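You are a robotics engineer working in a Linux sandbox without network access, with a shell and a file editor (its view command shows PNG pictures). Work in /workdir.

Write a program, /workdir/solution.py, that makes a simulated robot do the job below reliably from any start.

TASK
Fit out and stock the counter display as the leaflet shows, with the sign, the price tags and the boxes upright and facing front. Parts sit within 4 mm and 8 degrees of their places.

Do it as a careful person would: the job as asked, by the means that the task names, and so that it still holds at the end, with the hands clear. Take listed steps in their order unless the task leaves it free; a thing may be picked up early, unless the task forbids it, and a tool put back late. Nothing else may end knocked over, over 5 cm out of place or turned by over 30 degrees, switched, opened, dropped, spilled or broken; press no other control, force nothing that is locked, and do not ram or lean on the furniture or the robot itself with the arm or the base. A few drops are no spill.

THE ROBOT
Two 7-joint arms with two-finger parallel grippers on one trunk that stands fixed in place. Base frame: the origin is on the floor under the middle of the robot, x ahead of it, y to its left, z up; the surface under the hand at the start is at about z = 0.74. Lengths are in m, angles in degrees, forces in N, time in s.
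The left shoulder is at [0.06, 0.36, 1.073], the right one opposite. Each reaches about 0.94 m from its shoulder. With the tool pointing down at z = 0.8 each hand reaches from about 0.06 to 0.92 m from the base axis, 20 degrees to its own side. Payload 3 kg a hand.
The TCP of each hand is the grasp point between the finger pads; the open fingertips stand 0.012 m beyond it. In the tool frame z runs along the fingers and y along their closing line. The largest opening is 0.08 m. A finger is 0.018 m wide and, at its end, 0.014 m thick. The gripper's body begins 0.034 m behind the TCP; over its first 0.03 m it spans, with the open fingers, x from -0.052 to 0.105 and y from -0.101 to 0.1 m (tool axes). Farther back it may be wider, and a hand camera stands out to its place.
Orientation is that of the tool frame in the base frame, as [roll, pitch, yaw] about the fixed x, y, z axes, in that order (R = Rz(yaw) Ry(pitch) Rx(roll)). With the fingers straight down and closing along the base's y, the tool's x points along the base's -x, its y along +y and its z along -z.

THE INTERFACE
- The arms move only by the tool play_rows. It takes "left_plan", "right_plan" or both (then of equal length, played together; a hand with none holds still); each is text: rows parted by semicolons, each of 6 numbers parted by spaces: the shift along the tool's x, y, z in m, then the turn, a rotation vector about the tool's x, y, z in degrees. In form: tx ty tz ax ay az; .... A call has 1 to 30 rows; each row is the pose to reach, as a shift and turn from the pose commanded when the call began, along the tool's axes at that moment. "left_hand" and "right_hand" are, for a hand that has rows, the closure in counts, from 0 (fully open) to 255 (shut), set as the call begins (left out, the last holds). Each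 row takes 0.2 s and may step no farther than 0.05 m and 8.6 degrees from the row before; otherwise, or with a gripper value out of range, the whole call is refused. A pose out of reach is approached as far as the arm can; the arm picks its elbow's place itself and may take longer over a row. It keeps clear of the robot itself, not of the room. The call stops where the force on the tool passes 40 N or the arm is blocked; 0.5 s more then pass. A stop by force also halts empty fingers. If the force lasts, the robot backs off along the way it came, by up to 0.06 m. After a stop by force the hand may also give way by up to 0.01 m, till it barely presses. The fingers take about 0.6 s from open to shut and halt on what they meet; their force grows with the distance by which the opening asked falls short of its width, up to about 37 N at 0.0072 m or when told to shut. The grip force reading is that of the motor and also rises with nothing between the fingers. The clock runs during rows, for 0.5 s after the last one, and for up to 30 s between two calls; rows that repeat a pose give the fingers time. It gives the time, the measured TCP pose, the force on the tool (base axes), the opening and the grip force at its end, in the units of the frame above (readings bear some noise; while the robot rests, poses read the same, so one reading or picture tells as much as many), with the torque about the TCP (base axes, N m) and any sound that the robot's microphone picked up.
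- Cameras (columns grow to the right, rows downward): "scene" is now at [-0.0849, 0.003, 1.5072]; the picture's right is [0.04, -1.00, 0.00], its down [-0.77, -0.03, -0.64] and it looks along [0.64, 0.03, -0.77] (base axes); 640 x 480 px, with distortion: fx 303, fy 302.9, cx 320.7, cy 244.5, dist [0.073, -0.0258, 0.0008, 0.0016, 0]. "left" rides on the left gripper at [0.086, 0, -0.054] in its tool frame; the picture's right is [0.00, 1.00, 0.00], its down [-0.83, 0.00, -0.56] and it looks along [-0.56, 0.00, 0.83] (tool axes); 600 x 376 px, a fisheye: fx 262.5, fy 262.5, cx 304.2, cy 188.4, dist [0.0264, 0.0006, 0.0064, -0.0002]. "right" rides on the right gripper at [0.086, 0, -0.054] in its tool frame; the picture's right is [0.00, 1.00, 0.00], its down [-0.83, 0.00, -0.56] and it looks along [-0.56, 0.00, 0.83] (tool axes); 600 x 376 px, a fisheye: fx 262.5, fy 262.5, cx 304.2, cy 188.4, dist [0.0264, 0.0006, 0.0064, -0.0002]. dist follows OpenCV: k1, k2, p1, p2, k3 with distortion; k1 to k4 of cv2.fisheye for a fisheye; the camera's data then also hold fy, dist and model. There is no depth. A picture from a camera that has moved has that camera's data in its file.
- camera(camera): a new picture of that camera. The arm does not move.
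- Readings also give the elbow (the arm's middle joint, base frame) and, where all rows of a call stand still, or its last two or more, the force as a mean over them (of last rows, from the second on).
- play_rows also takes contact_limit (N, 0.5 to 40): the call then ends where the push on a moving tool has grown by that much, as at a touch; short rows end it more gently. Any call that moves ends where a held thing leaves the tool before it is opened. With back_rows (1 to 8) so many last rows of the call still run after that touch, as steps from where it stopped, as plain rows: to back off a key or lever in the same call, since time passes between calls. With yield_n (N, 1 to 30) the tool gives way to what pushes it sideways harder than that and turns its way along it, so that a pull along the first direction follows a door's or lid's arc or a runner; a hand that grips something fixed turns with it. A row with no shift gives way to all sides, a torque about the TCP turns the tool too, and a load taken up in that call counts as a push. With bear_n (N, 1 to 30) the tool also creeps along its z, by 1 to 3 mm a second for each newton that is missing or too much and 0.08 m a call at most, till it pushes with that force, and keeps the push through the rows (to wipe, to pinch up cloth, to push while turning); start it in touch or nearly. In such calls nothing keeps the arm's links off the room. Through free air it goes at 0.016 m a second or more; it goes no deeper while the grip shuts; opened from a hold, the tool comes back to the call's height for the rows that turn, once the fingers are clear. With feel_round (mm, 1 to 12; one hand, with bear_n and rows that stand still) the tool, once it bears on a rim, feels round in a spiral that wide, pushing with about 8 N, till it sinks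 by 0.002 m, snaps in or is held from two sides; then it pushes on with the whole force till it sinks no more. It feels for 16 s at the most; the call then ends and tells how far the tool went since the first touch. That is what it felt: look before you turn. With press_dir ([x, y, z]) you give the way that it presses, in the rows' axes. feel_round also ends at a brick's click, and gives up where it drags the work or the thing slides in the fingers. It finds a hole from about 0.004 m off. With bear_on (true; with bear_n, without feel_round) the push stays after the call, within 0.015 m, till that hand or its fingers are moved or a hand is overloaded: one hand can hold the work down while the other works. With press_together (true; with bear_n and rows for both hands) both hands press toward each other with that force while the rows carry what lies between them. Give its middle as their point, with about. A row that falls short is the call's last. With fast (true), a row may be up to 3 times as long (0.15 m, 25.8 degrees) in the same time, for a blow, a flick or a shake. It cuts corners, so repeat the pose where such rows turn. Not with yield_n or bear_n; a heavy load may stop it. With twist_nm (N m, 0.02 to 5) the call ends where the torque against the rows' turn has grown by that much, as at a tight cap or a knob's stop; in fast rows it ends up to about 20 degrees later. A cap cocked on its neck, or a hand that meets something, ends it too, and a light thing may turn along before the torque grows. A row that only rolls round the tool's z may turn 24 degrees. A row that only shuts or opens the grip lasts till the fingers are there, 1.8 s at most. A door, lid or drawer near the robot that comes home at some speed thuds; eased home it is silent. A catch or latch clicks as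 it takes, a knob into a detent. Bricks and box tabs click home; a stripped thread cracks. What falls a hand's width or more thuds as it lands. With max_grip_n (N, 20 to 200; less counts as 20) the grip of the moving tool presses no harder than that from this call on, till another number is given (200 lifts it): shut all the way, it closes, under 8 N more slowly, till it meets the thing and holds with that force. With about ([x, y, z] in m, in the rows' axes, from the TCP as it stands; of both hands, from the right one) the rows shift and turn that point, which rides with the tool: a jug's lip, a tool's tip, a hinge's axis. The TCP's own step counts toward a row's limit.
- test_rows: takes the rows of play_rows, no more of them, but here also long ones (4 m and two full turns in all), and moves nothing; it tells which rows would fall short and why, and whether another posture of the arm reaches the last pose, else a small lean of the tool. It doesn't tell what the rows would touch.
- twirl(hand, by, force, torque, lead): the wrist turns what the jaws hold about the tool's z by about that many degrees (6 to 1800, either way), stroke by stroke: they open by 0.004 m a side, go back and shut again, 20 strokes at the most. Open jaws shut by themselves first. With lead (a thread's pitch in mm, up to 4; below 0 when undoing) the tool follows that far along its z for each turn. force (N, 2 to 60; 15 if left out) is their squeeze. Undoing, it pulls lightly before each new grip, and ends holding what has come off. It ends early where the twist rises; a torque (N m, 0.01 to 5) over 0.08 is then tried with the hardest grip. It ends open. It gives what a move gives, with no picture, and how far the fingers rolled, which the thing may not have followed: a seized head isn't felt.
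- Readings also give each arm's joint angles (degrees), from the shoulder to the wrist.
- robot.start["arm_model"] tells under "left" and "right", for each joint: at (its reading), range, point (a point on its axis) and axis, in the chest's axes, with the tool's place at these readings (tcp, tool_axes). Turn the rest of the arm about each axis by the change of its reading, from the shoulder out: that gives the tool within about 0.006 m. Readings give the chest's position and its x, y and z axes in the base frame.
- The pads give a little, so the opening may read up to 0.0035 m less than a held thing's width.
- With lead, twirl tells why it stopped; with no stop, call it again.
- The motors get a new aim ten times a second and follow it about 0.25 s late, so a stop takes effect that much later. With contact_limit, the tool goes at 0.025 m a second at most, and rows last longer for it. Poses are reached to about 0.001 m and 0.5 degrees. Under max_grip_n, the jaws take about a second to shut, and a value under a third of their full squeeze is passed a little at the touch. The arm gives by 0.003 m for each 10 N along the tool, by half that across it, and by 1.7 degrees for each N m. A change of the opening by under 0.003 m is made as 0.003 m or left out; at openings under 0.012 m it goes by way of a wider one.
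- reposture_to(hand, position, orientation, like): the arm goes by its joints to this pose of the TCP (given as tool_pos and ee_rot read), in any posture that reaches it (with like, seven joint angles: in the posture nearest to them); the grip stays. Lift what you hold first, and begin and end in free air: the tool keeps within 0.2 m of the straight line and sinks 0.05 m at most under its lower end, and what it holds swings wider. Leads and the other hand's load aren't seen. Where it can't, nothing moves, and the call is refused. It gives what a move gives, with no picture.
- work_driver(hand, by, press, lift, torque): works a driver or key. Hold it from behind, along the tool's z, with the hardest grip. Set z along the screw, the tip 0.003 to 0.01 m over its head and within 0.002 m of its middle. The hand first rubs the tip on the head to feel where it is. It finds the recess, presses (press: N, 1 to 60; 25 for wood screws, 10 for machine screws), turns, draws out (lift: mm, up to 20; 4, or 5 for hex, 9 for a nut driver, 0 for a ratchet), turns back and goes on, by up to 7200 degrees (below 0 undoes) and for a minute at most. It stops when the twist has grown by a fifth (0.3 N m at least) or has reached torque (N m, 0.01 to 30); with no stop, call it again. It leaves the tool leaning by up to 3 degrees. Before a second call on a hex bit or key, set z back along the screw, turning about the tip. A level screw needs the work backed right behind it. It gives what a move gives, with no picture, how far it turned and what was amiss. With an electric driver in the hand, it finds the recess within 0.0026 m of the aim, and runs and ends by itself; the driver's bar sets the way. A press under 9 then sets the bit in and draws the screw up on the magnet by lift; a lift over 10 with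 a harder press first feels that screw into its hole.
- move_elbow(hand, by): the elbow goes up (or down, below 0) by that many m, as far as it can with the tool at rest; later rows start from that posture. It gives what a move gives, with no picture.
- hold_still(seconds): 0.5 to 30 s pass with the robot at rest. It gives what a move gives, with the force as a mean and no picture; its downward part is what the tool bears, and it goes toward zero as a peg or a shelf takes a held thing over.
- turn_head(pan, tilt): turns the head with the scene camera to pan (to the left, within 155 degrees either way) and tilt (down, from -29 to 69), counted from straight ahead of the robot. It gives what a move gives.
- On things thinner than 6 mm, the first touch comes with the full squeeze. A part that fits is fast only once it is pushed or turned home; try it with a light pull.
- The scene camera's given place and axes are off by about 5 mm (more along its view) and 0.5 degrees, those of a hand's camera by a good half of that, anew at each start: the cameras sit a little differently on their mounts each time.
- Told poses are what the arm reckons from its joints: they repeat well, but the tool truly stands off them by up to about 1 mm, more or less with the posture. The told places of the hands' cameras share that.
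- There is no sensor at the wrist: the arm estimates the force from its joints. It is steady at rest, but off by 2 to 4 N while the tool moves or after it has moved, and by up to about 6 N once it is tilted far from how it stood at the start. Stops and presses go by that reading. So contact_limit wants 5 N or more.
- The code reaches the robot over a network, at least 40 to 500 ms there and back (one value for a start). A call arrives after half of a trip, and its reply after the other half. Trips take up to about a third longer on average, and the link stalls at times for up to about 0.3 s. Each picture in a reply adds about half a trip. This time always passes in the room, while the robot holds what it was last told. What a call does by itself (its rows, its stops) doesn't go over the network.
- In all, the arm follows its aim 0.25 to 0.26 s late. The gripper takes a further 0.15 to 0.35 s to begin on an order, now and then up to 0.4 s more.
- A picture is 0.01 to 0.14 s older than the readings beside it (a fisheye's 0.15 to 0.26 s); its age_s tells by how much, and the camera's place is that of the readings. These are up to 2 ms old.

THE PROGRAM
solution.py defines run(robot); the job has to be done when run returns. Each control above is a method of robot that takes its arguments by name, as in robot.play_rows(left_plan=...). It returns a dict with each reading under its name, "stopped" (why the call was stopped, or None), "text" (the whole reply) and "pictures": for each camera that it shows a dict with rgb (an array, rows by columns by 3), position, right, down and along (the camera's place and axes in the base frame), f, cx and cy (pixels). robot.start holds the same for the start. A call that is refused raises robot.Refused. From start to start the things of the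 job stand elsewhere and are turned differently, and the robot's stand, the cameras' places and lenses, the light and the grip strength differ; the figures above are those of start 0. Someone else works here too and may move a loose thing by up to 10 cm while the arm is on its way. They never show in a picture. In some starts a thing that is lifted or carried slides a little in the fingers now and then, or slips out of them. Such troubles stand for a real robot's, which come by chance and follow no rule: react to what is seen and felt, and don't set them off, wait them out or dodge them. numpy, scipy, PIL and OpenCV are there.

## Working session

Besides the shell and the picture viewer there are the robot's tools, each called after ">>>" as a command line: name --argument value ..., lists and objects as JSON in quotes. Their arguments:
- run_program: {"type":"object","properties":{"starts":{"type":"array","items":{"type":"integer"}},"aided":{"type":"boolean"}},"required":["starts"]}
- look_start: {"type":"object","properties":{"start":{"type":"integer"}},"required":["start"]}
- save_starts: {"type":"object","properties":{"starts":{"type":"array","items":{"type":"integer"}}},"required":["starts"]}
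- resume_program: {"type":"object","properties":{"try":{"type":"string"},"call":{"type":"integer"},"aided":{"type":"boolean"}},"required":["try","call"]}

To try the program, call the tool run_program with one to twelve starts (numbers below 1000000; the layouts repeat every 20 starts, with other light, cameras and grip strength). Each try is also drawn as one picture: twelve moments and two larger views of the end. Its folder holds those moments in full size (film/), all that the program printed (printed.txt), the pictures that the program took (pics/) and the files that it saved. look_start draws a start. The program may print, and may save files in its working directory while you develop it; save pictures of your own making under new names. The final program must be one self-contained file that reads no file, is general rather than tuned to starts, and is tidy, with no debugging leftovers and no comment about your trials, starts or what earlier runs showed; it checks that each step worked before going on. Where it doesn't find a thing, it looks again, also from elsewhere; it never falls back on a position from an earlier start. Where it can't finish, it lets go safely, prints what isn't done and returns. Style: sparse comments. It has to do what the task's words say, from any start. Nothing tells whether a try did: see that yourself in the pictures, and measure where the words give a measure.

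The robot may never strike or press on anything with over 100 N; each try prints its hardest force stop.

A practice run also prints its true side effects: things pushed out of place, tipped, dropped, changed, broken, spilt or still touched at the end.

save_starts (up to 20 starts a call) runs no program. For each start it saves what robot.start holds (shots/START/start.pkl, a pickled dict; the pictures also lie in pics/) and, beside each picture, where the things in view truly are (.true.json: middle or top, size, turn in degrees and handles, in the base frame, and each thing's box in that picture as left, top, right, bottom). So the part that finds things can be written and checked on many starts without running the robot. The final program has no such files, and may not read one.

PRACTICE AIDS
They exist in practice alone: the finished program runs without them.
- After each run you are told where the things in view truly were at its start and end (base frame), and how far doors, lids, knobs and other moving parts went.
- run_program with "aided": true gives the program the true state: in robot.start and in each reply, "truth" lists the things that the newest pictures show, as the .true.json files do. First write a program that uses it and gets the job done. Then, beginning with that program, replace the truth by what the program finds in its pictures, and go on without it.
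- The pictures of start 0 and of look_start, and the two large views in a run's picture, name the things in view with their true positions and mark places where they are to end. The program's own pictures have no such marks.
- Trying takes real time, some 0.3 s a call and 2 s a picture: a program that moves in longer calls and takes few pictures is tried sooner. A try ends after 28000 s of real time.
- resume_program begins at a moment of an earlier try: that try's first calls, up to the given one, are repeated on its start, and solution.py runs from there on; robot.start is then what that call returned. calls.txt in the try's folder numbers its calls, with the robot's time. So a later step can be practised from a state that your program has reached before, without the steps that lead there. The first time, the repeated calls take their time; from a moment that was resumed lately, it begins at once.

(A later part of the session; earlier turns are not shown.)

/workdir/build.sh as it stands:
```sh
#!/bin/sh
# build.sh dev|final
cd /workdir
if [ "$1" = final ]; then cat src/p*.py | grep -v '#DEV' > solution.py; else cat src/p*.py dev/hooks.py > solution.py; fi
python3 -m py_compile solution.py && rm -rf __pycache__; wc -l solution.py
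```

>>> resume_program --try "029_start105" --call 593 --aided true

```text
start 105: the program ran to its end; ended at 1316 s after 36 calls; force stops 0; side effects: none; picture: runs/035_start105/film.png
truly, at the start (base frame, m): counter display middle [0.578, 0.053, 0.797], turned -91.0 degrees; white price tag middle [0.316, -0.004, 0.779], turned -88.0 degrees; red price tag middle [0.309, 0.216, 0.779], turned -88.0 degrees; yellow price tag middle [0.319, -0.114, 0.779], turned -88.0 degrees; green price tag middle [0.312, 0.106, 0.779], turned -88.0 degrees; shelf divider middle [0.367, 0.227, 0.784], turned -88.0 degrees; shelf divider middle [0.378, -0.122, 0.784], turned -88.0 degrees; header sign middle [0.372, 0.053, 0.825], turned -88.0 degrees; mini cling film roll middle [0.414, 0.41, 0.767], turned 0.0 degrees; mini cling film roll middle [0.417, 0.498, 0.767], turned -4.0 degrees; mini cling film roll middle [0.42, 0.585, 0.767], turned -1.0 degrees; mini cling film box middle [0.639, 0.382, 0.766], turned -1.0 degrees; mini cling film box middle [0.641, 0.457, 0.766], turned -3.0 degrees; mini cling film box middle [0.644, 0.532, 0.766], turned -1.0 degrees; mini cling film box middle [0.646, 0.607, 0.766], turned -3.0 degrees; snack bag roll middle [0.452, -0.284, 0.767], turned -178.0 degrees
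truly, at the end (base frame, m): counter display middle [0.578, 0.054, 0.797], turned -91.0 degrees; white price tag middle [0.434, 0.17, 0.777], turned -91.0 degrees; red price tag middle [0.429, -0.056, 0.777], turned -91.0 degrees; yellow price tag middle [0.582, 0.167, 0.838], turned -91.0 degrees; green price tag middle [0.577, -0.058, 0.838], turned -91.0 degrees; shelf divider middle [0.504, 0.055, 0.798], turned -1.0 degrees; shelf divider middle [0.653, 0.051, 0.859], turned -1.0 degrees; header sign middle [0.725, 0.049, 0.9], turned -92.0 degrees; mini cling film roll middle [0.537, 0.171, 0.787], turned 89.0 degrees; mini cling film roll middle [0.417, 0.497, 0.767], turned -4.0 degrees; mini cling film roll middle [0.42, 0.585, 0.767], turned -1.0 degrees; mini cling film box middle [0.624, 0.163, 0.892], turned -89.0 degrees; mini cling film box middle [0.622, 0.165, 0.847], turned -92.0 degrees; mini cling film box middle [0.685, 0.164, 0.892], turned -91.0 degrees; mini cling film box middle [0.687, 0.161, 0.847], turned -92.0 degrees; snack bag roll middle [0.532, -0.059, 0.787], turned -91.0 degrees
top box, front:
  post p1 #2 sup0.46 [0.8 2.4 0.2 0.0 -0.2 0.1] e0.79 true[1.0 6.2 0.1] y5 t0
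  again p2 #4 sup0.75 [1.0 9.7 0.2 0.0 -0.0 4.6] e0.72 true[0.8 -1.2 0.1] y0 t0
  note p2 #4 off [1.2 9.9 0.2 0.0 -0.1 5.0] true[2.1 8.8 0.3] y5 t0
  note p2 #4 STRAIGHTEN left [0.0 -9.8 -0.0 0.0 0.0 -5.0]
  post p3 #17 sup0.83 [-0.3 1.0 0.2 -0.0 -0.7 1.4] e0.94 true[0.6 -1.3 0.0] y-0 t0
  note p3 #17 off [1.6 3.1 0.2 0.0 -0.7 2.4] true[2.2 1.8 0.3] y2 t0
  note p3 #17 STRAIGHTEN left [0.0 -3.0 -0.0 0.0 0.0 -2.4]
  post p4 #30 sup0.84 [-0.2 0.8 0.2 -0.0 -0.8 1.0] e0.97 true[0.5 -0.7 0.0] y1 t0
  note p4 #30 off [1.7 1.5 0.2 0.0 -0.8 1.5] true[2.2 0.8 0.3] y2 t0
top box, back:
  post p5 #32 sup0.72 [-0.1 0.5 -0.0 -0.0 -0.3 0.2] e1.00 true[-0.2 -1.0 0.3] y0 t0
  note p5 #32 off [0.1 1.3 -0.0 -0.0 -0.7 0.1] true[-0.1 0.3 0.3] y0 t0
green roll, top:
   #34 reposture_to left [-45.5, -35.6, 0.4, 141.0, 0.3, 74.2, -45.0]
  post p6 #36 sup0.70 [-0.0 -0.6 -0.2 -0.0 -0.1 -0.2] e0.98 
  note p6 #36 off [-0.1 -0.4 -0.4 0.0 -0.5 -0.2]
```

>>> resume_program --try "029_start100" --call 342 --aided true

```text
start 100: the program ran to its end; ended at 729 s after 24 calls; force stops 0; side effects: none; picture: runs/036_start100/film.png
truly, at the start (base frame, m): counter display middle [0.699, -0.027, 0.797], turned 1.0 degrees; white price tag middle [0.353, -0.029, 0.779], turned -93.0 degrees; red price tag middle [0.366, 0.19, 0.779], turned -93.0 degrees; yellow price tag middle [0.347, -0.139, 0.779], turned -93.0 degrees; green price tag middle [0.359, 0.08, 0.779], turned -93.0 degrees; shelf divider middle [0.424, 0.197, 0.784], turned -93.0 degrees; shelf divider middle [0.404, -0.152, 0.784], turned -93.0 degrees; header sign middle [0.414, 0.022, 0.825], turned -93.0 degrees; mini cling film roll middle [0.412, 0.37, 0.767], turned 2.0 degrees; mini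 cling film roll middle [0.413, 0.458, 0.767], turned -2.0 degrees; mini cling film roll middle [0.413, 0.546, 0.767], turned 1.0 degrees; mini cling film box middle [0.637, 0.349, 0.766], turned 1.0 degrees; mini cling film box middle [0.637, 0.424, 0.766], turned -1.0 degrees; mini cling film box middle [0.638, 0.499, 0.766], turned 0.0 degrees; mini cling film box middle [0.638, 0.574, 0.766], turned -2.0 degrees; snack bag roll middle [0.418, -0.309, 0.767], turned -177.0 degrees
truly, at the end (base frame, m): counter display middle [0.698, -0.026, 0.797], turned 1.0 degrees; white price tag middle [0.588, -0.175, 0.777], turned 1.0 degrees; red price tag middle [0.813, -0.17, 0.777], turned 1.0 degrees; yellow price tag middle [0.587, -0.026, 0.838], turned 1.0 degrees; green price tag middle [0.811, -0.022, 0.838], turned 2.0 degrees; shelf divider middle [0.7, -0.099, 0.798], turned 91.0 degrees; shelf divider middle [0.697, 0.049, 0.859], turned -89.0 degrees; header sign middle [0.696, 0.121, 0.9], turned 1.0 degrees; mini cling film roll middle [0.412, 0.37, 0.767], turned 2.0 degrees; mini cling film roll middle [0.413, 0.458, 0.767], turned -2.0 degrees; mini cling film roll middle [0.413, 0.546, 0.767], turned 1.0 degrees; mini cling film box middle [0.584, 0.076, 0.847], turned 1.0 degrees; mini cling film box middle [0.637, 0.424, 0.766], turned -1.0 degrees; mini cling film box middle [0.638, 0.499, 0.766], turned 0.0 degrees; mini cling film box middle [0.585, 0.015, 0.847], turned 1.0 degrees; snack bag roll middle [0.418, -0.309, 0.767], turned -177.0 degrees
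box, front:
  post p1 #2 sup0.94 [0.1 0.0 0.1 -0.0 -0.1 -0.0] e0.97 true[-1.1 -1.3 0.0] y-1 t6
  note p1 #2 off [0.2 3.0 3.2 -5.7 -0.3 -0.1] true[-0.9 1.8 3.3] y-1 t6
  note p1 #2 STRAIGHTEN right [-0.3 -0.8 -0.0 0.0 0.0 0.0]
   #6 reposture_to left [-45.8, -34.8, 0.7, 139.9, 0.4, 74.8, -45.6]
   #21 reposture_to left [39.4, 29.8, 0.4, 87.7, 0.0, 62.2, 39.8]
  post p2 #22 sup0.96 [0.3 1.8 0.4 -0.0 -0.6 -0.4] e1.00 true[-2.3 -1.2 -0.1] y-0 t0
  note p2 #22 off [0.4 1.9 0.4 -0.0 -0.6 -0.4] true[-1.9 0.8 0.3] y-1 t0
box, back:
  post p3 #24 sup0.84 [0.2 0.1 0.0 -0.0 -0.1 -0.0] e0.96 true[-1.3 -1.8 0.0] y-0 t0
  note p3 #24 off [-0.0 2.1 0.3 -0.0 -0.6 -0.2] true[-1.3 0.3 0.3] y-1 t0
```

```bash
cd /workdir && ./build.sh dev && cp -r src src_v19
```

```text
1817 solution.py
```

>>> run_program --starts '[112,113,114,115,116,117,118,119,120,127,128,123]' --aided true

```text
start 112: the program ran to its end; ended at 1410 s after 670 calls; force stops 0; side effects: none; picture: runs/037_start112/film.png
truly, at the start (base frame, m): counter display middle [0.65, 0.175, 0.797], turned -87.0 degrees; white price tag middle [0.358, 0.076, 0.779], turned -90.0 degrees; red price tag middle [0.359, 0.296, 0.779], turned -90.0 degrees; yellow price tag middle [0.358, -0.034, 0.779], turned -90.0 degrees; green price tag middle [0.358, 0.186, 0.779], turned -90.0 degrees; shelf divider middle [0.417, 0.305, 0.784], turned -90.0 degrees; shelf divider middle [0.416, -0.045, 0.784], turned -90.0 degrees; header sign middle [0.416, 0.13, 0.825], turned -90.0 degrees; mini cling film roll middle [0.473, 0.517, 0.767], turned 5.0 degrees; mini cling film roll middle [0.468, 0.605, 0.767], turned 1.0 degrees; mini cling film roll middle [0.464, 0.693, 0.767], turned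 4.0 degrees; mini cling film box middle [0.699, 0.508, 0.766], turned 4.0 degrees; mini cling film box middle [0.695, 0.583, 0.766], turned 2.0 degrees; mini cling film box middle [0.691, 0.658, 0.766], turned 3.0 degrees; mini cling film box middle [0.687, 0.733, 0.766], turned 1.0 degrees; snack bag roll middle [0.583, -0.156, 0.767], turned -178.0 degrees
truly, at the end (base frame, m): counter display middle [0.65, 0.175, 0.797], turned -87.0 degrees; white price tag middle [0.498, 0.28, 0.777], turned -87.0 degrees; red price tag middle [0.51, 0.055, 0.777], turned -86.0 degrees; yellow price tag middle [0.645, 0.288, 0.838], turned -87.0 degrees; green price tag middle [0.658, 0.063, 0.838], turned -87.0 degrees; shelf divider middle [0.725, 0.179, 0.859], turned -177.0 degrees; shelf divider middle [0.577, 0.171, 0.798], turned -177.0 degrees; header sign middle [0.795, 0.182, 0.9], turned -87.0 degrees; mini cling film roll middle [0.602, 0.285, 0.787], turned -87.0 degrees; mini cling film roll middle [0.538, 0.282, 0.787], turned -87.0 degrees; mini cling film roll middle [0.57, 0.283, 0.821], turned -87.0 degrees; mini cling film box middle [0.687, 0.291, 0.892], turned -87.0 degrees; mini cling film box middle [0.687, 0.289, 0.847], turned -87.0 degrees; mini cling film box middle [0.75, 0.293, 0.892], turned -87.0 degrees; mini cling film box middle [0.749, 0.293, 0.847], turned -87.0 degrees; snack bag roll middle [0.583, 0.059, 0.821], turned -87.0 degrees
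The display is fitted out and stocked.

start 113: the program ran to its end; ended at 1622 s after 710 calls; force stops 0; side effects: none; picture: runs/037_start113/film.png
truly, at the start (base frame, m): counter display middle [0.599, 0.038, 0.797], turned -87.0 degrees; white price tag middle [0.298, -0.023, 0.779], turned -90.0 degrees; red price tag middle [0.297, 0.197, 0.779], turned -90.0 degrees; yellow price tag middle [0.298, -0.133, 0.779], turned -90.0 degrees; green price tag middle [0.297, 0.087, 0.779], turned -90.0 degrees; shelf divider middle [0.355, 0.207, 0.784], turned -90.0 degrees; shelf divider middle [0.356, -0.143, 0.784], turned -90.0 degrees; header sign middle [0.356, 0.032, 0.825], turned -90.0 degrees; mini cling film roll middle [0.408, 0.356, 0.767], turned 1.0 degrees; mini cling film roll middle [0.409, 0.444, 0.767], turned -3.0 degrees; mini cling film roll middle [0.41, 0.532, 0.767], turned 0.0 degrees; mini cling film box middle [0.633, 0.333, 0.766], turned 0.0 degrees; mini cling film box middle [0.634, 0.408, 0.766], turned -2.0 degrees; mini cling film box middle [0.634, 0.483, 0.766], turned 0.0 degrees; mini cling film box middle [0.635, 0.558, 0.766], turned -2.0 degrees; snack bag roll middle [0.445, -0.329, 0.767], turned -175.0 degrees
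truly, at the end (base frame, m): counter display middle [0.599, 0.038, 0.797], turned -87.0 degrees; white price tag middle [0.447, 0.143, 0.777], turned -87.0 degrees; red price tag middle [0.459, -0.082, 0.777], turned -87.0 degrees; yellow price tag middle [0.595, 0.151, 0.838], turned -87.0 degrees; green price tag middle [0.606, -0.074, 0.838], turned -87.0 degrees; shelf divider middle [0.526, 0.034, 0.798], turned 3.0 degrees; shelf divider middle [0.674, 0.042, 0.859], turned 3.0 degrees; header sign middle [0.746, 0.045, 0.9], turned -87.0 degrees; mini cling film roll middle [0.489, 0.145, 0.787], turned 93.0 degrees; mini cling film roll middle [0.552, 0.148, 0.787], turned 93.0 degrees; mini cling film roll middle [0.52, 0.147, 0.821], turned -87.0 degrees; mini cling film box middle [0.638, 0.153, 0.892], turned -87.0 degrees; mini cling film box middle [0.638, 0.153, 0.847], turned -87.0 degrees; mini cling film box middle [0.699, 0.156, 0.892], turned -87.0 degrees; snack bag roll middle [0.563, -0.075, 0.787], turned 93.0 degrees; snack bag roll middle [0.499, -0.079, 0.787], turned 93.0 degrees
The display is fitted out and stocked.

start 114: the program ran to its end; ended at 1533 s after 686 calls; force stops 0; side effects: none; picture: runs/037_start114/film.png
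truly, at the start (base frame, m): counter display middle [0.69, 0.01, 0.797], turned -91.0 degrees; white price tag middle [0.431, -0.029, 0.779], turned -90.0 degrees; red price tag middle [0.431, 0.191, 0.779], turned -90.0 degrees; yellow price tag middle [0.431, -0.139, 0.779], turned -90.0 degrees; green price tag middle [0.431, 0.081, 0.779], turned -90.0 degrees; shelf divider middle [0.489, 0.202, 0.784], turned -90.0 degrees; shelf divider middle [0.489, -0.148, 0.784], turned -90.0 degrees; header sign middle [0.489, 0.027, 0.825], turned -90.0 degrees; mini cling film roll middle [0.515, 0.365, 0.767], turned 1.0 degrees; mini cling film roll middle [0.517, 0.453, 0.767], turned -3.0 degrees; mini cling film roll middle [0.518, 0.541, 0.767], turned 0.0 degrees; mini cling film box middle [0.74, 0.341, 0.766], turned 0.0 degrees; mini cling film box middle [0.741, 0.416, 0.766], turned -2.0 degrees; mini cling film box middle [0.742, 0.491, 0.766], turned 0.0 degrees; mini cling film box middle [0.744, 0.566, 0.766], turned -2.0 degrees; snack bag roll middle [0.528, -0.3, 0.767], turned -179.0 degrees
truly, at the end (base frame, m): counter display middle [0.69, 0.01, 0.797], turned -91.0 degrees; white price tag middle [0.546, 0.124, 0.777], turned -91.0 degrees; red price tag middle [0.542, -0.101, 0.777], turned -91.0 degrees; yellow price tag middle [0.694, 0.122, 0.838], turned -91.0 degrees; green price tag middle [0.69, -0.102, 0.838], turned -90.0 degrees; shelf divider middle [0.765, 0.008, 0.859], turned -1.0 degrees; shelf divider middle [0.618, 0.011, 0.798], turned 179.0 degrees; header sign middle [0.837, 0.007, 0.9], turned -91.0 degrees; mini cling film roll middle [0.618, 0.124, 0.82], turned 89.0 degrees; mini cling film roll middle [0.587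, 0.123, 0.787], turned -91.0 degrees; mini cling film roll middle [0.65, 0.123, 0.787], turned -91.0 degrees; mini cling film box middle [0.736, 0.122, 0.892], turned -91.0 degrees; mini cling film box middle [0.735, 0.122, 0.847], turned -91.0 degrees; mini cling film box middle [0.797, 0.12, 0.892], turned -91.0 degrees; snack bag roll middle [0.647, -0.103, 0.787], turned -91.0 degrees; snack bag roll middle [0.615, -0.102, 0.82], turned -91.0 degrees
box, front: stopped in row 5 (left hand): the held thing left the tool; the commanded pose is now the measured one
The display is fitted out and stocked.

start 115: the program ran to its end; ended at 1410 s after 679 calls; force stops 0; side effects: none; picture: runs/037_start115/film.png
truly, at the start (base frame, m): counter display middle [0.587, 0.098, 0.797], turned -91.0 degrees; white price tag middle [0.314, 0.066, 0.779], turned -90.0 degrees; red price tag middle [0.316, 0.286, 0.779], turned -90.0 degrees; yellow price tag middle [0.314, -0.044, 0.779], turned -90.0 degrees; green price tag middle [0.315, 0.176, 0.779], turned -90.0 degrees; shelf divider middle [0.374, 0.296, 0.784], turned -90.0 degrees; shelf divider middle [0.372, -0.054, 0.784], turned -90.0 degrees; header sign middle [0.373, 0.121, 0.825], turned -90.0 degrees; mini cling film roll middle [0.424, 0.457, 0.767], turned 0.0 degrees; mini cling film roll middle [0.427, 0.545, 0.767], turned -4.0 degrees; mini cling film roll middle [0.43, 0.633, 0.767], turned -1.0 degrees; mini cling film box middle [0.648, 0.428, 0.766], turned -1.0 degrees; mini cling film box middle [0.651, 0.503, 0.766], turned -3.0 degrees; mini cling film box middle [0.653, 0.578, 0.766], turned -2.0 degrees; mini cling film box middle [0.656, 0.653,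 0.766], turned -4.0 degrees; snack bag roll middle [0.41, -0.22, 0.767], turned -176.0 degrees
truly, at the end (base frame, m): counter display middle [0.587, 0.098, 0.797], turned -91.0 degrees; white price tag middle [0.443, 0.215, 0.777], turned -91.0 degrees; red price tag middle [0.439, -0.01, 0.777], turned -91.0 degrees; yellow price tag middle [0.591, 0.21, 0.838], turned -91.0 degrees; green price tag middle [0.586, -0.015, 0.838], turned -91.0 degrees; shelf divider middle [0.514, 0.1, 0.798], turned -1.0 degrees; shelf divider middle [0.662, 0.097, 0.859], turned 179.0 degrees; header sign middle [0.734, 0.094, 0.9], turned -91.0 degrees; mini cling film roll middle [0.516, 0.212, 0.821], turned -91.0 degrees; mini cling film roll middle [0.485, 0.213, 0.787], turned -91.0 degrees; mini cling film roll middle [0.548, 0.211, 0.787], turned -91.0 degrees; mini cling film box middle [0.634, 0.21, 0.892], turned -90.0 degrees; mini cling film box middle [0.634, 0.211, 0.847], turned -91.0 degrees; mini cling film box middle [0.695, 0.208, 0.892], turned -91.0 degrees; snack bag roll middle [0.543, -0.014, 0.787], turned 89.0 degrees; snack bag roll middle [0.479, -0.012, 0.787], turned 89.0 degrees
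The display is fitted out and stocked.

start 116: the program ran to its end; ended at 1369 s after 664 calls; force stops 0; side effects: none; picture: runs/037_start116/film.png
truly, at the start (base frame, m): counter display middle [0.635, 0.084, 0.797], turned -92.0 degrees; white price tag middle [0.354, 0.019, 0.779], turned -88.0 degrees; red price tag middle [0.347, 0.239, 0.779], turned -88.0 degrees; yellow price tag middle [0.357, -0.091, 0.779], turned -88.0 degrees; green price tag middle [0.35, 0.129, 0.779], turned -88.0 degrees; shelf divider middle [0.405, 0.251, 0.784], turned -88.0 degrees; shelf divider middle [0.415, -0.099, 0.784], turned -88.0 degrees; header sign middle [0.41, 0.076, 0.825], turned -88.0 degrees; mini cling film roll middle [0.465, 0.417, 0.767], turned 1.0 degrees; mini cling film roll middle [0.467, 0.505, 0.767], turned -3.0 degrees; mini cling film roll middle [0.469, 0.593, 0.767], turned 0.0 degrees; mini cling film box middle [0.689, 0.391, 0.766], turned 0.0 degrees; mini cling film box middle [0.691, 0.466, 0.766], turned -2.0 degrees; mini cling film box middle [0.693, 0.541, 0.766], turned -1.0 degrees; mini cling film box middle [0.695, 0.616, 0.766], turned -3.0 degrees; snack bag roll middle [0.478, -0.27, 0.767], turned -177.0 degrees
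truly, at the end (base frame, m): counter display middle [0.635, 0.084, 0.797], turned -92.0 degrees; white price tag middle [0.493, 0.201, 0.777], turned -92.0 degrees; red price tag middle [0.484, -0.023, 0.777], turned -92.0 degrees; yellow price tag middle [0.641, 0.196, 0.838], turned -92.0 degrees; green price tag middle [0.632, -0.029, 0.838], turned -92.0 degrees; shelf divider middle [0.561, 0.087, 0.798], turned -2.0 degrees; shelf divider middle [0.709, 0.081, 0.859], turned 177.0 degrees; header sign middle [0.782, 0.077, 0.9], turned -92.0 degrees; mini cling film roll middle [0.566, 0.199, 0.821], turned 88.0 degrees; mini cling film roll middle [0.534, 0.201, 0.787], turned -92.0 degrees; mini cling film roll middle [0.598, 0.198, 0.787], turned -92.0 degrees; mini cling film box middle [0.684, 0.195, 0.892], turned -92.0 degrees; mini cling film box middle [0.682, 0.194, 0.847], turned -92.0 degrees; mini cling film box middle [0.744, 0.191, 0.892], turned -92.0 degrees; mini cling film box middle [0.744, 0.191, 0.847], turned -92.0 degrees; snack bag roll middle [0.589, -0.027, 0.787], turned -92.0 degrees
The display is fitted out and stocked.

start 117: the program ran to its end; ended at 1448 s after 742 calls; force stops 0; side effects: none; picture: runs/037_start117/film.png
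truly, at the start (base frame, m): counter display middle [0.59, 0.028, 0.797], turned -93.0 degrees; white price tag middle [0.311, -0.03, 0.779], turned -90.0 degrees; red price tag middle [0.312, 0.19, 0.779], turned -90.0 degrees; yellow price tag middle [0.31, -0.14, 0.779], turned -90.0 degrees; green price tag middle [0.311, 0.08, 0.779], turned -90.0 degrees; shelf divider middle [0.37, 0.2, 0.784], turned -90.0 degrees; shelf divider middle [0.368, -0.15, 0.784], turned -90.0 degrees; header sign middle [0.369, 0.025, 0.825], turned -90.0 degrees; mini cling film roll middle [0.422, 0.351, 0.767], turned 5.0 degrees; mini cling film roll middle [0.417, 0.439, 0.767], turned 1.0 degrees; mini cling film roll middle [0.412, 0.527, 0.767], turned 4.0 degrees; mini cling film box middle [0.648, 0.343, 0.766], turned 4.0 degrees; mini cling film box middle [0.643, 0.418, 0.766], turned 2.0 degrees; mini cling film box middle [0.639, 0.493, 0.766], turned 4.0 degrees; mini cling film box middle [0.635, 0.568, 0.766], turned 2.0 degrees; snack bag roll middle [0.463, -0.305, 0.767], turned 178.0 degrees
truly, at the end (base frame, m): counter display middle [0.59, 0.028, 0.797], turned -93.0 degrees; white price tag middle [0.449, 0.147, 0.777], turned -93.0 degrees; red price tag middle [0.438, -0.077, 0.777], turned -93.0 degrees; yellow price tag middle [0.597, 0.141, 0.838], turned -93.0 degrees; green price tag middle [0.586, -0.084, 0.838], turned -93.0 degrees; shelf divider middle [0.517, 0.031, 0.798], turned -3.0 degrees; shelf divider middle [0.665, 0.024, 0.859], turned 177.0 degrees; header sign middle [0.737, 0.02, 0.9], turned -93.0 degrees; mini cling film roll middle [0.554, 0.144, 0.787], turned -93.0 degrees; mini cling film roll middle [0.49, 0.144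, 0.787], turned 87.0 degrees; mini cling film roll middle [0.522, 0.144, 0.82], turned -93.0 degrees; mini cling film box middle [0.64, 0.138, 0.892], turned -92.0 degrees; mini cling film box middle [0.639, 0.137, 0.847], turned -93.0 degrees; mini cling film box middle [0.701, 0.134, 0.892], turned -93.0 degrees; snack bag roll middle [0.543, -0.087, 0.787], turned -93.0 degrees; snack bag roll middle [0.479, -0.08, 0.787], turned 87.0 degrees
upper divider: the display is not where it was
The display is fitted out and stocked.

start 118: the program ran to its end; ended at 1525 s after 723 calls; force stops 0; side effects: none; picture: runs/037_start118/film.png
truly, at the start (base frame, m): counter display middle [0.591, 0.157, 0.797], turned -93.0 degrees; white price tag middle [0.323, 0.12, 0.779], turned -90.0 degrees; red price tag middle [0.323, 0.34, 0.779], turned -90.0 degrees; yellow price tag middle [0.323, 0.01, 0.779], turned -90.0 degrees; green price tag middle [0.323, 0.23, 0.779], turned -90.0 degrees; shelf divider middle [0.381, 0.35, 0.784], turned -90.0 degrees; shelf divider middle [0.381, 0.0, 0.784], turned -90.0 degrees; header sign middle [0.381, 0.175, 0.825], turned -90.0 degrees; mini cling film roll middle [0.425, 0.507, 0.767], turned 6.0 degrees; mini cling film roll middle [0.419, 0.595, 0.767], turned 2.0 degrees; mini cling film roll middle [0.412, 0.683, 0.767], turned 5.0 degrees; mini cling film box middle [0.651, 0.503, 0.766], turned 5.0 degrees; mini cling film box middle [0.646, 0.578, 0.766], turned 3.0 degrees; mini cling film box middle [0.64, 0.653, 0.766], turned 5.0 degrees; mini cling film box middle [0.635, 0.728, 0.766], turned 3.0 degrees; snack bag roll middle [0.462, -0.16, 0.767], turned 178.0 degrees
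truly, at the end (base frame, m): counter display middle [0.59, 0.156, 0.797], turned -92.0 degrees; white price tag middle [0.449, 0.274, 0.777], turned -92.0 degrees; red price tag middle [0.44, 0.05, 0.777], turned -92.0 degrees; yellow price tag middle [0.597, 0.268, 0.838], turned -92.0 degrees; green price tag middle [0.588, 0.044, 0.838], turned -92.0 degrees; shelf divider middle [0.518, 0.159, 0.798], turned -2.0 degrees; shelf divider middle [0.665, 0.153, 0.859], turned 178.0 degrees; header sign middle [0.737, 0.15, 0.9], turned -92.0 degrees; mini cling film roll middle [0.553, 0.271, 0.787], turned -92.0 degrees; mini cling film roll middle [0.522, 0.271, 0.82], turned -92.0 degrees; mini cling film roll middle [0.49, 0.273, 0.787], turned -92.0 degrees; mini cling film box middle [0.701, 0.264, 0.847], turned -92.0 degrees; mini cling film box middle [0.7, 0.264, 0.892], turned -92.0 degrees; mini cling film box middle [0.641, 0.266, 0.892], turned -93.0 degrees; mini cling film box middle [0.637, 0.267, 0.847], turned -92.0 degrees; snack bag roll middle [0.544, 0.045, 0.787], turned -92.0 degrees
The display is fitted out and stocked.

start 119: the program ran to its end; ended at 1317 s after 666 calls; force stops 0; side effects: none; picture: runs/037_start119/film.png
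truly, at the start (base frame, m): counter display middle [0.706, 0.05, 0.797], turned -91.0 degrees; white price tag middle [0.433, -0.024, 0.779], turned -83.0 degrees; red price tag middle [0.408, 0.194, 0.779], turned -83.0 degrees; yellow price tag middle [0.446, -0.134, 0.779], turned -83.0 degrees; green price tag middle [0.421, 0.085, 0.779], turned -83.0 degrees; shelf divider middle [0.465, 0.211, 0.784], turned -83.0 degrees; shelf divider middle [0.505, -0.137, 0.784], turned -83.0 degrees; header sign middle [0.485, 0.037, 0.825], turned -83.0 degrees; mini cling film roll middle [0.515, 0.374, 0.767], turned 2.0 degrees; mini cling film roll middle [0.515, 0.462, 0.767], turned -2.0 degrees; mini cling film roll middle [0.515, 0.55, 0.767], turned 1.0 degrees; mini cling film box middle [0.74, 0.354, 0.766], turned 1.0 degrees; mini cling film box middle [0.74, 0.429, 0.766], turned -1.0 degrees; mini cling film box middle [0.74, 0.504, 0.766], turned 1.0 degrees; mini cling film box middle [0.74, 0.579, 0.766], turned -1.0 degrees; snack bag roll middle [0.566, -0.327, 0.767], turned -179.0 degrees
truly, at the end (base frame, m): counter display middle [0.706, 0.05, 0.797], turned -91.0 degrees; white price tag middle [0.561, 0.165, 0.777], turned -90.0 degrees; red price tag middle [0.558, -0.06, 0.777], turned -90.0 degrees; yellow price tag middle [0.709, 0.163, 0.838], turned -91.0 degrees; green price tag middle [0.705, -0.063, 0.838], turned -91.0 degrees; shelf divider middle [0.779, 0.049, 0.859], turned 179.0 degrees; shelf divider middle [0.633, 0.051, 0.798], turned 179.0 degrees; header sign middle [0.851, 0.047, 0.9], turned -91.0 degrees; mini cling film roll middle [0.634, 0.163, 0.821], turned -91.0 degrees; mini cling film roll middle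 [0.602, 0.164, 0.787], turned -91.0 degrees; mini cling film roll middle [0.665, 0.163, 0.787], turned -91.0 degrees; mini cling film box middle [0.75, 0.163, 0.892], turned -91.0 degrees; mini cling film box middle [0.75, 0.162, 0.847], turned -90.0 degrees; mini cling film box middle [0.812, 0.161, 0.892], turned -91.0 degrees; snack bag roll middle [0.631, -0.062, 0.821], turned -91.0 degrees; snack bag roll middle [0.599, -0.063, 0.787], turned -91.0 degrees
The display is fitted out and stocked.

start 120: the program ran to its end; ended at 938 s after 413 calls; force stops 0; side effects: none; picture: runs/037_start120/film.png
truly, at the start (base frame, m): counter display middle [0.699, -0.027, 0.797], turned 1.0 degrees; white price tag middle [0.353, -0.029, 0.779], turned -93.0 degrees; red price tag middle [0.366, 0.19, 0.779], turned -93.0 degrees; yellow price tag middle [0.347, -0.139, 0.779], turned -93.0 degrees; green price tag middle [0.359, 0.08, 0.779], turned -93.0 degrees; shelf divider middle [0.424, 0.197, 0.784], turned -93.0 degrees; shelf divider middle [0.404, -0.153, 0.784], turned -93.0 degrees; header sign middle [0.414, 0.022, 0.825], turned -93.0 degrees; mini cling film roll middle [0.412, 0.369, 0.767], turned 2.0 degrees; mini cling film roll middle [0.413, 0.457, 0.767], turned -2.0 degrees; mini cling film roll middle [0.413, 0.545, 0.767], turned 1.0 degrees; mini cling film box middle [0.637, 0.348, 0.766], turned 1.0 degrees; mini cling film box middle [0.638, 0.423, 0.766], turned -1.0 degrees; mini cling film box middle [0.638, 0.498, 0.766], turned 0.0 degrees; mini cling film box middle [0.638, 0.573, 0.766], turned -2.0 degrees; snack bag roll middle [0.418, -0.309, 0.767], turned -177.0 degrees
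truly, at the end (base frame, m): counter display middle [0.698, -0.026, 0.797], turned 1.0 degrees; white price tag middle [0.587, -0.174, 0.777], turned 1.0 degrees; red price tag middle [0.365, 0.19, 0.779], turned -93.0 degrees; yellow price tag middle [0.586, -0.026, 0.838], turned 1.0 degrees; green price tag middle [0.81, -0.022, 0.838], turned 1.0 degrees; shelf divider middle [0.699, -0.099, 0.798], turned 91.0 degrees; shelf divider middle [0.697, 0.049, 0.859], turned -89.0 degrees; header sign middle [0.697, 0.121, 0.9], turned 1.0 degrees; mini cling film roll middle [0.412, 0.369, 0.767], turned 2.0 degrees; mini cling film roll middle [0.413, 0.457, 0.767], turned -2.0 degrees; mini cling film roll middle [0.413, 0.545, 0.767], turned 1.0 degrees; mini cling film box middle [0.637, 0.348, 0.766], turned 1.0 degrees; mini cling film box middle [0.638, 0.423, 0.766], turned -1.0 degrees; mini cling film box middle [0.638, 0.498, 0.766], turned 0.0 degrees; mini cling film box middle [0.638, 0.573, 0.766], turned -2.0 degrees; snack bag roll middle [0.418, -0.309, 0.767], turned -177.0 degrees
white tag: it is not where it was put
Stopping: the white tag was not found
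Not done: white tag; red tag; box, back; box, front; top box, back; top box, front; green roll, back; green roll, front; green roll, top; red roll, back; red roll, front; silver roll, back; silver roll, front; red roll, top; silver roll, top

start 127: the program ran to its end; ended at 1813 s after 794 calls; force stops 0; side effects: none; picture: runs/037_start127/film.png
truly, at the start (base frame, m): counter display middle [0.741, 0.135, 0.797], turned 2.0 degrees; white price tag middle [0.305, 0.07, 0.779], turned -89.0 degrees; red price tag middle [0.302, 0.29, 0.779], turned -89.0 degrees; yellow price tag middle [0.306, -0.04, 0.779], turned -89.0 degrees; green price tag middle [0.303, 0.18, 0.779], turned -89.0 degrees; shelf divider middle [0.36, 0.301, 0.784], turned -89.0 degrees; shelf divider middle [0.364, -0.049, 0.784], turned -89.0 degrees; header sign middle [0.362, 0.126, 0.825], turned -89.0 degrees; mini cling film roll middle [0.401, 0.456, 0.767], turned 1.0 degrees; mini cling film roll middle [0.403, 0.544, 0.767], turned -3.0 degrees; mini cling film roll middle [0.405, 0.632, 0.767], turned 0.0 degrees; mini cling film box middle [0.626, 0.43, 0.766], turned 0.0 degrees; mini cling film box middle [0.627, 0.505, 0.766], turned -2.0 degrees; mini cling film box middle [0.629, 0.58, 0.766], turned -1.0 degrees; mini cling film box middle [0.631, 0.655, 0.766], turned -3.0 degrees; snack bag roll middle [0.467, -0.212, 0.767], turned -177.0 degrees
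truly, at the end (base frame, m): counter display middle [0.74, 0.136, 0.797], turned 2.0 degrees; white price tag middle [0.632, -0.015, 0.777], turned 2.0 degrees; red price tag middle [0.857, -0.007, 0.777], turned 2.0 degrees; yellow price tag middle [0.628, 0.133, 0.838], turned 2.0 degrees; green price tag middle [0.853, 0.142, 0.838], turned 2.0 degrees; shelf divider middle [0.738, 0.21, 0.859], turned 92.0 degrees; shelf divider middle [0.743, 0.062, 0.798], turned -88.0 degrees; header sign middle [0.736, 0.283, 0.9], turned 2.0 degrees; mini cling film roll middle [0.631, 0.027, 0.787], turned -178.0 degrees; mini cling film roll middle [0.63, 0.059, 0.82], turned 2.0 degrees; mini cling film roll middle [0.631, 0.09, 0.787], turned 2.0 degrees; mini cling film box middle [0.624, 0.236, 0.847], turned 2.0 degrees; mini cling film box middle [0.625, 0.237, 0.892], turned 2.0 degrees; mini cling film box middle [0.626, 0.174, 0.892], turned 2.0 degrees; mini cling film box middle [0.626, 0.174, 0.847], turned 2.0 degrees; snack bag roll middle [0.853, 0.098, 0.787], turned 2.0 degrees
The display is fitted out and stocked.

start 128: the program ran to its end; ended at 1544 s after 722 calls; force stops 0; side effects: none; picture: runs/037_start128/film.png
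truly, at the start (base frame, m): counter display middle [0.723, 0.112, 0.797], turned -8.0 degrees; white price tag middle [0.355, 0.069, 0.779], turned -91.0 degrees; red price tag middle [0.358, 0.289, 0.779], turned -91.0 degrees; yellow price tag middle [0.353, -0.041, 0.779], turned -91.0 degrees; green price tag middle [0.356, 0.179, 0.779], turned -91.0 degrees; shelf divider middle [0.416, 0.298, 0.784], turned -91.0 degrees; shelf divider middle [0.411, -0.052, 0.784], turned -91.0 degrees; header sign middle [0.414, 0.123, 0.825], turned -91.0 degrees; mini cling film roll middle [0.43, 0.453, 0.767], turned 4.0 degrees; mini cling film roll middle [0.426, 0.54, 0.767], turned 0.0 degrees; mini cling film roll middle [0.422, 0.628, 0.767], turned 3.0 degrees; mini cling film box middle [0.655, 0.442, 0.766], turned 3.0 degrees; mini cling film box middle [0.652, 0.517, 0.766], turned 1.0 degrees; mini cling film box middle [0.649, 0.592, 0.766], turned 3.0 degrees; mini cling film box middle [0.645, 0.667, 0.766], turned 1.0 degrees; snack bag roll middle [0.416, -0.204, 0.767], turned -180.0 degrees
truly, at the end (base frame, m): counter display middle [0.723, 0.112, 0.797], turned -8.0 degrees; white price tag middle [0.59, -0.017, 0.777], turned -8.0 degrees; red price tag middle [0.813, -0.049, 0.777], turned -8.0 degrees; yellow price tag middle [0.611, 0.129, 0.838], turned -9.0 degrees; green price tag middle [0.835, 0.098, 0.838], turned -8.0 degrees; shelf divider middle [0.734, 0.187, 0.859], turned -98.0 degrees; shelf divider middle [0.713, 0.04, 0.798], turned -98.0 degrees; header sign middle [0.745, 0.257, 0.9], turned -8.0 degrees; mini cling film roll middle [0.606, 0.087, 0.787], turned 172.0 degrees; mini cling film roll middle [0.603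, 0.055, 0.821], turned 172.0 degrees; mini cling film roll middle [0.596, 0.024, 0.787], turned -8.0 degrees; mini cling film box middle [0.626, 0.232, 0.847], turned -8.0 degrees; mini cling film box middle [0.626, 0.232, 0.892], turned -8.0 degrees; mini cling film box middle [0.618, 0.173, 0.892], turned -8.0 degrees; mini cling film box middle [0.617, 0.171, 0.847], turned -8.0 degrees; snack bag roll middle [0.82, -0.008, 0.787], turned -8.0 degrees
The display is fitted out and stocked.

start 123: the program ran to its end; ended at 1446 s after 727 calls; force stops 0; side effects: none; picture: runs/037_start123/film.png
truly, at the start (base frame, m): counter display middle [0.675, 0.076, 0.797], turned -90.0 degrees; white price tag middle [0.371, 0.005, 0.779], turned -94.0 degrees; red price tag middle [0.385, 0.224, 0.779], turned -94.0 degrees; yellow price tag middle [0.364, -0.105, 0.779], turned -94.0 degrees; green price tag middle [0.378, 0.115, 0.779], turned -94.0 degrees; shelf divider middle [0.443, 0.231, 0.784], turned -94.0 degrees; shelf divider middle [0.421, -0.119, 0.784], turned -94.0 degrees; header sign middle [0.432, 0.056, 0.825], turned -94.0 degrees; mini cling film roll middle [0.47, 0.405, 0.767], turned 6.0 degrees; mini cling film roll middle [0.465, 0.492, 0.767], turned 2.0 degrees; mini cling film roll middle [0.459, 0.58, 0.767], turned 5.0 degrees; mini cling film box middle [0.696, 0.398, 0.766], turned 5.0 degrees; mini cling film box middle [0.691, 0.473, 0.766], turned 3.0 degrees; mini cling film box middle [0.687, 0.548, 0.766], turned 4.0 degrees; mini cling film box middle [0.682, 0.623, 0.766], turned 2.0 degrees; snack bag roll middle [0.529, -0.272, 0.767], turned -178.0 degrees
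truly, at the end (base frame, m): counter display middle [0.675, 0.077, 0.797], turned -90.0 degrees; white price tag middle [0.528, 0.189, 0.777], turned -90.0 degrees; red price tag middle [0.529, -0.036, 0.777], turned -90.0 degrees; yellow price tag middle [0.676, 0.189, 0.838], turned -90.0 degrees; green price tag middle [0.677, -0.036, 0.838], turned -90.0 degrees; shelf divider middle [0.75, 0.077, 0.859], turned 0.0 degrees; shelf divider middle [0.602, 0.077, 0.798], turned -180.0 degrees; header sign middle [0.82, 0.077, 0.9], turned -90.0 degrees; mini cling film roll middle [0.633, 0.189, 0.787], turned 90.0 degrees; mini cling film roll middle [0.601, 0.189, 0.821], turned -90.0 degrees; mini cling film roll middle [0.569, 0.187, 0.787], turned -90.0 degrees; mini cling film box middle [0.719, 0.19, 0.847], turned -90.0 degrees; mini cling film box middle [0.781, 0.19, 0.892], turned -90.0 degrees; mini cling film box middle [0.72, 0.189, 0.892], turned -90.0 degrees; snack bag roll middle [0.633, -0.039, 0.787], turned -90.0 degrees; snack bag roll middle [0.602, -0.037, 0.821], turned 90.0 degrees
The display is fitted out and stocked.
```

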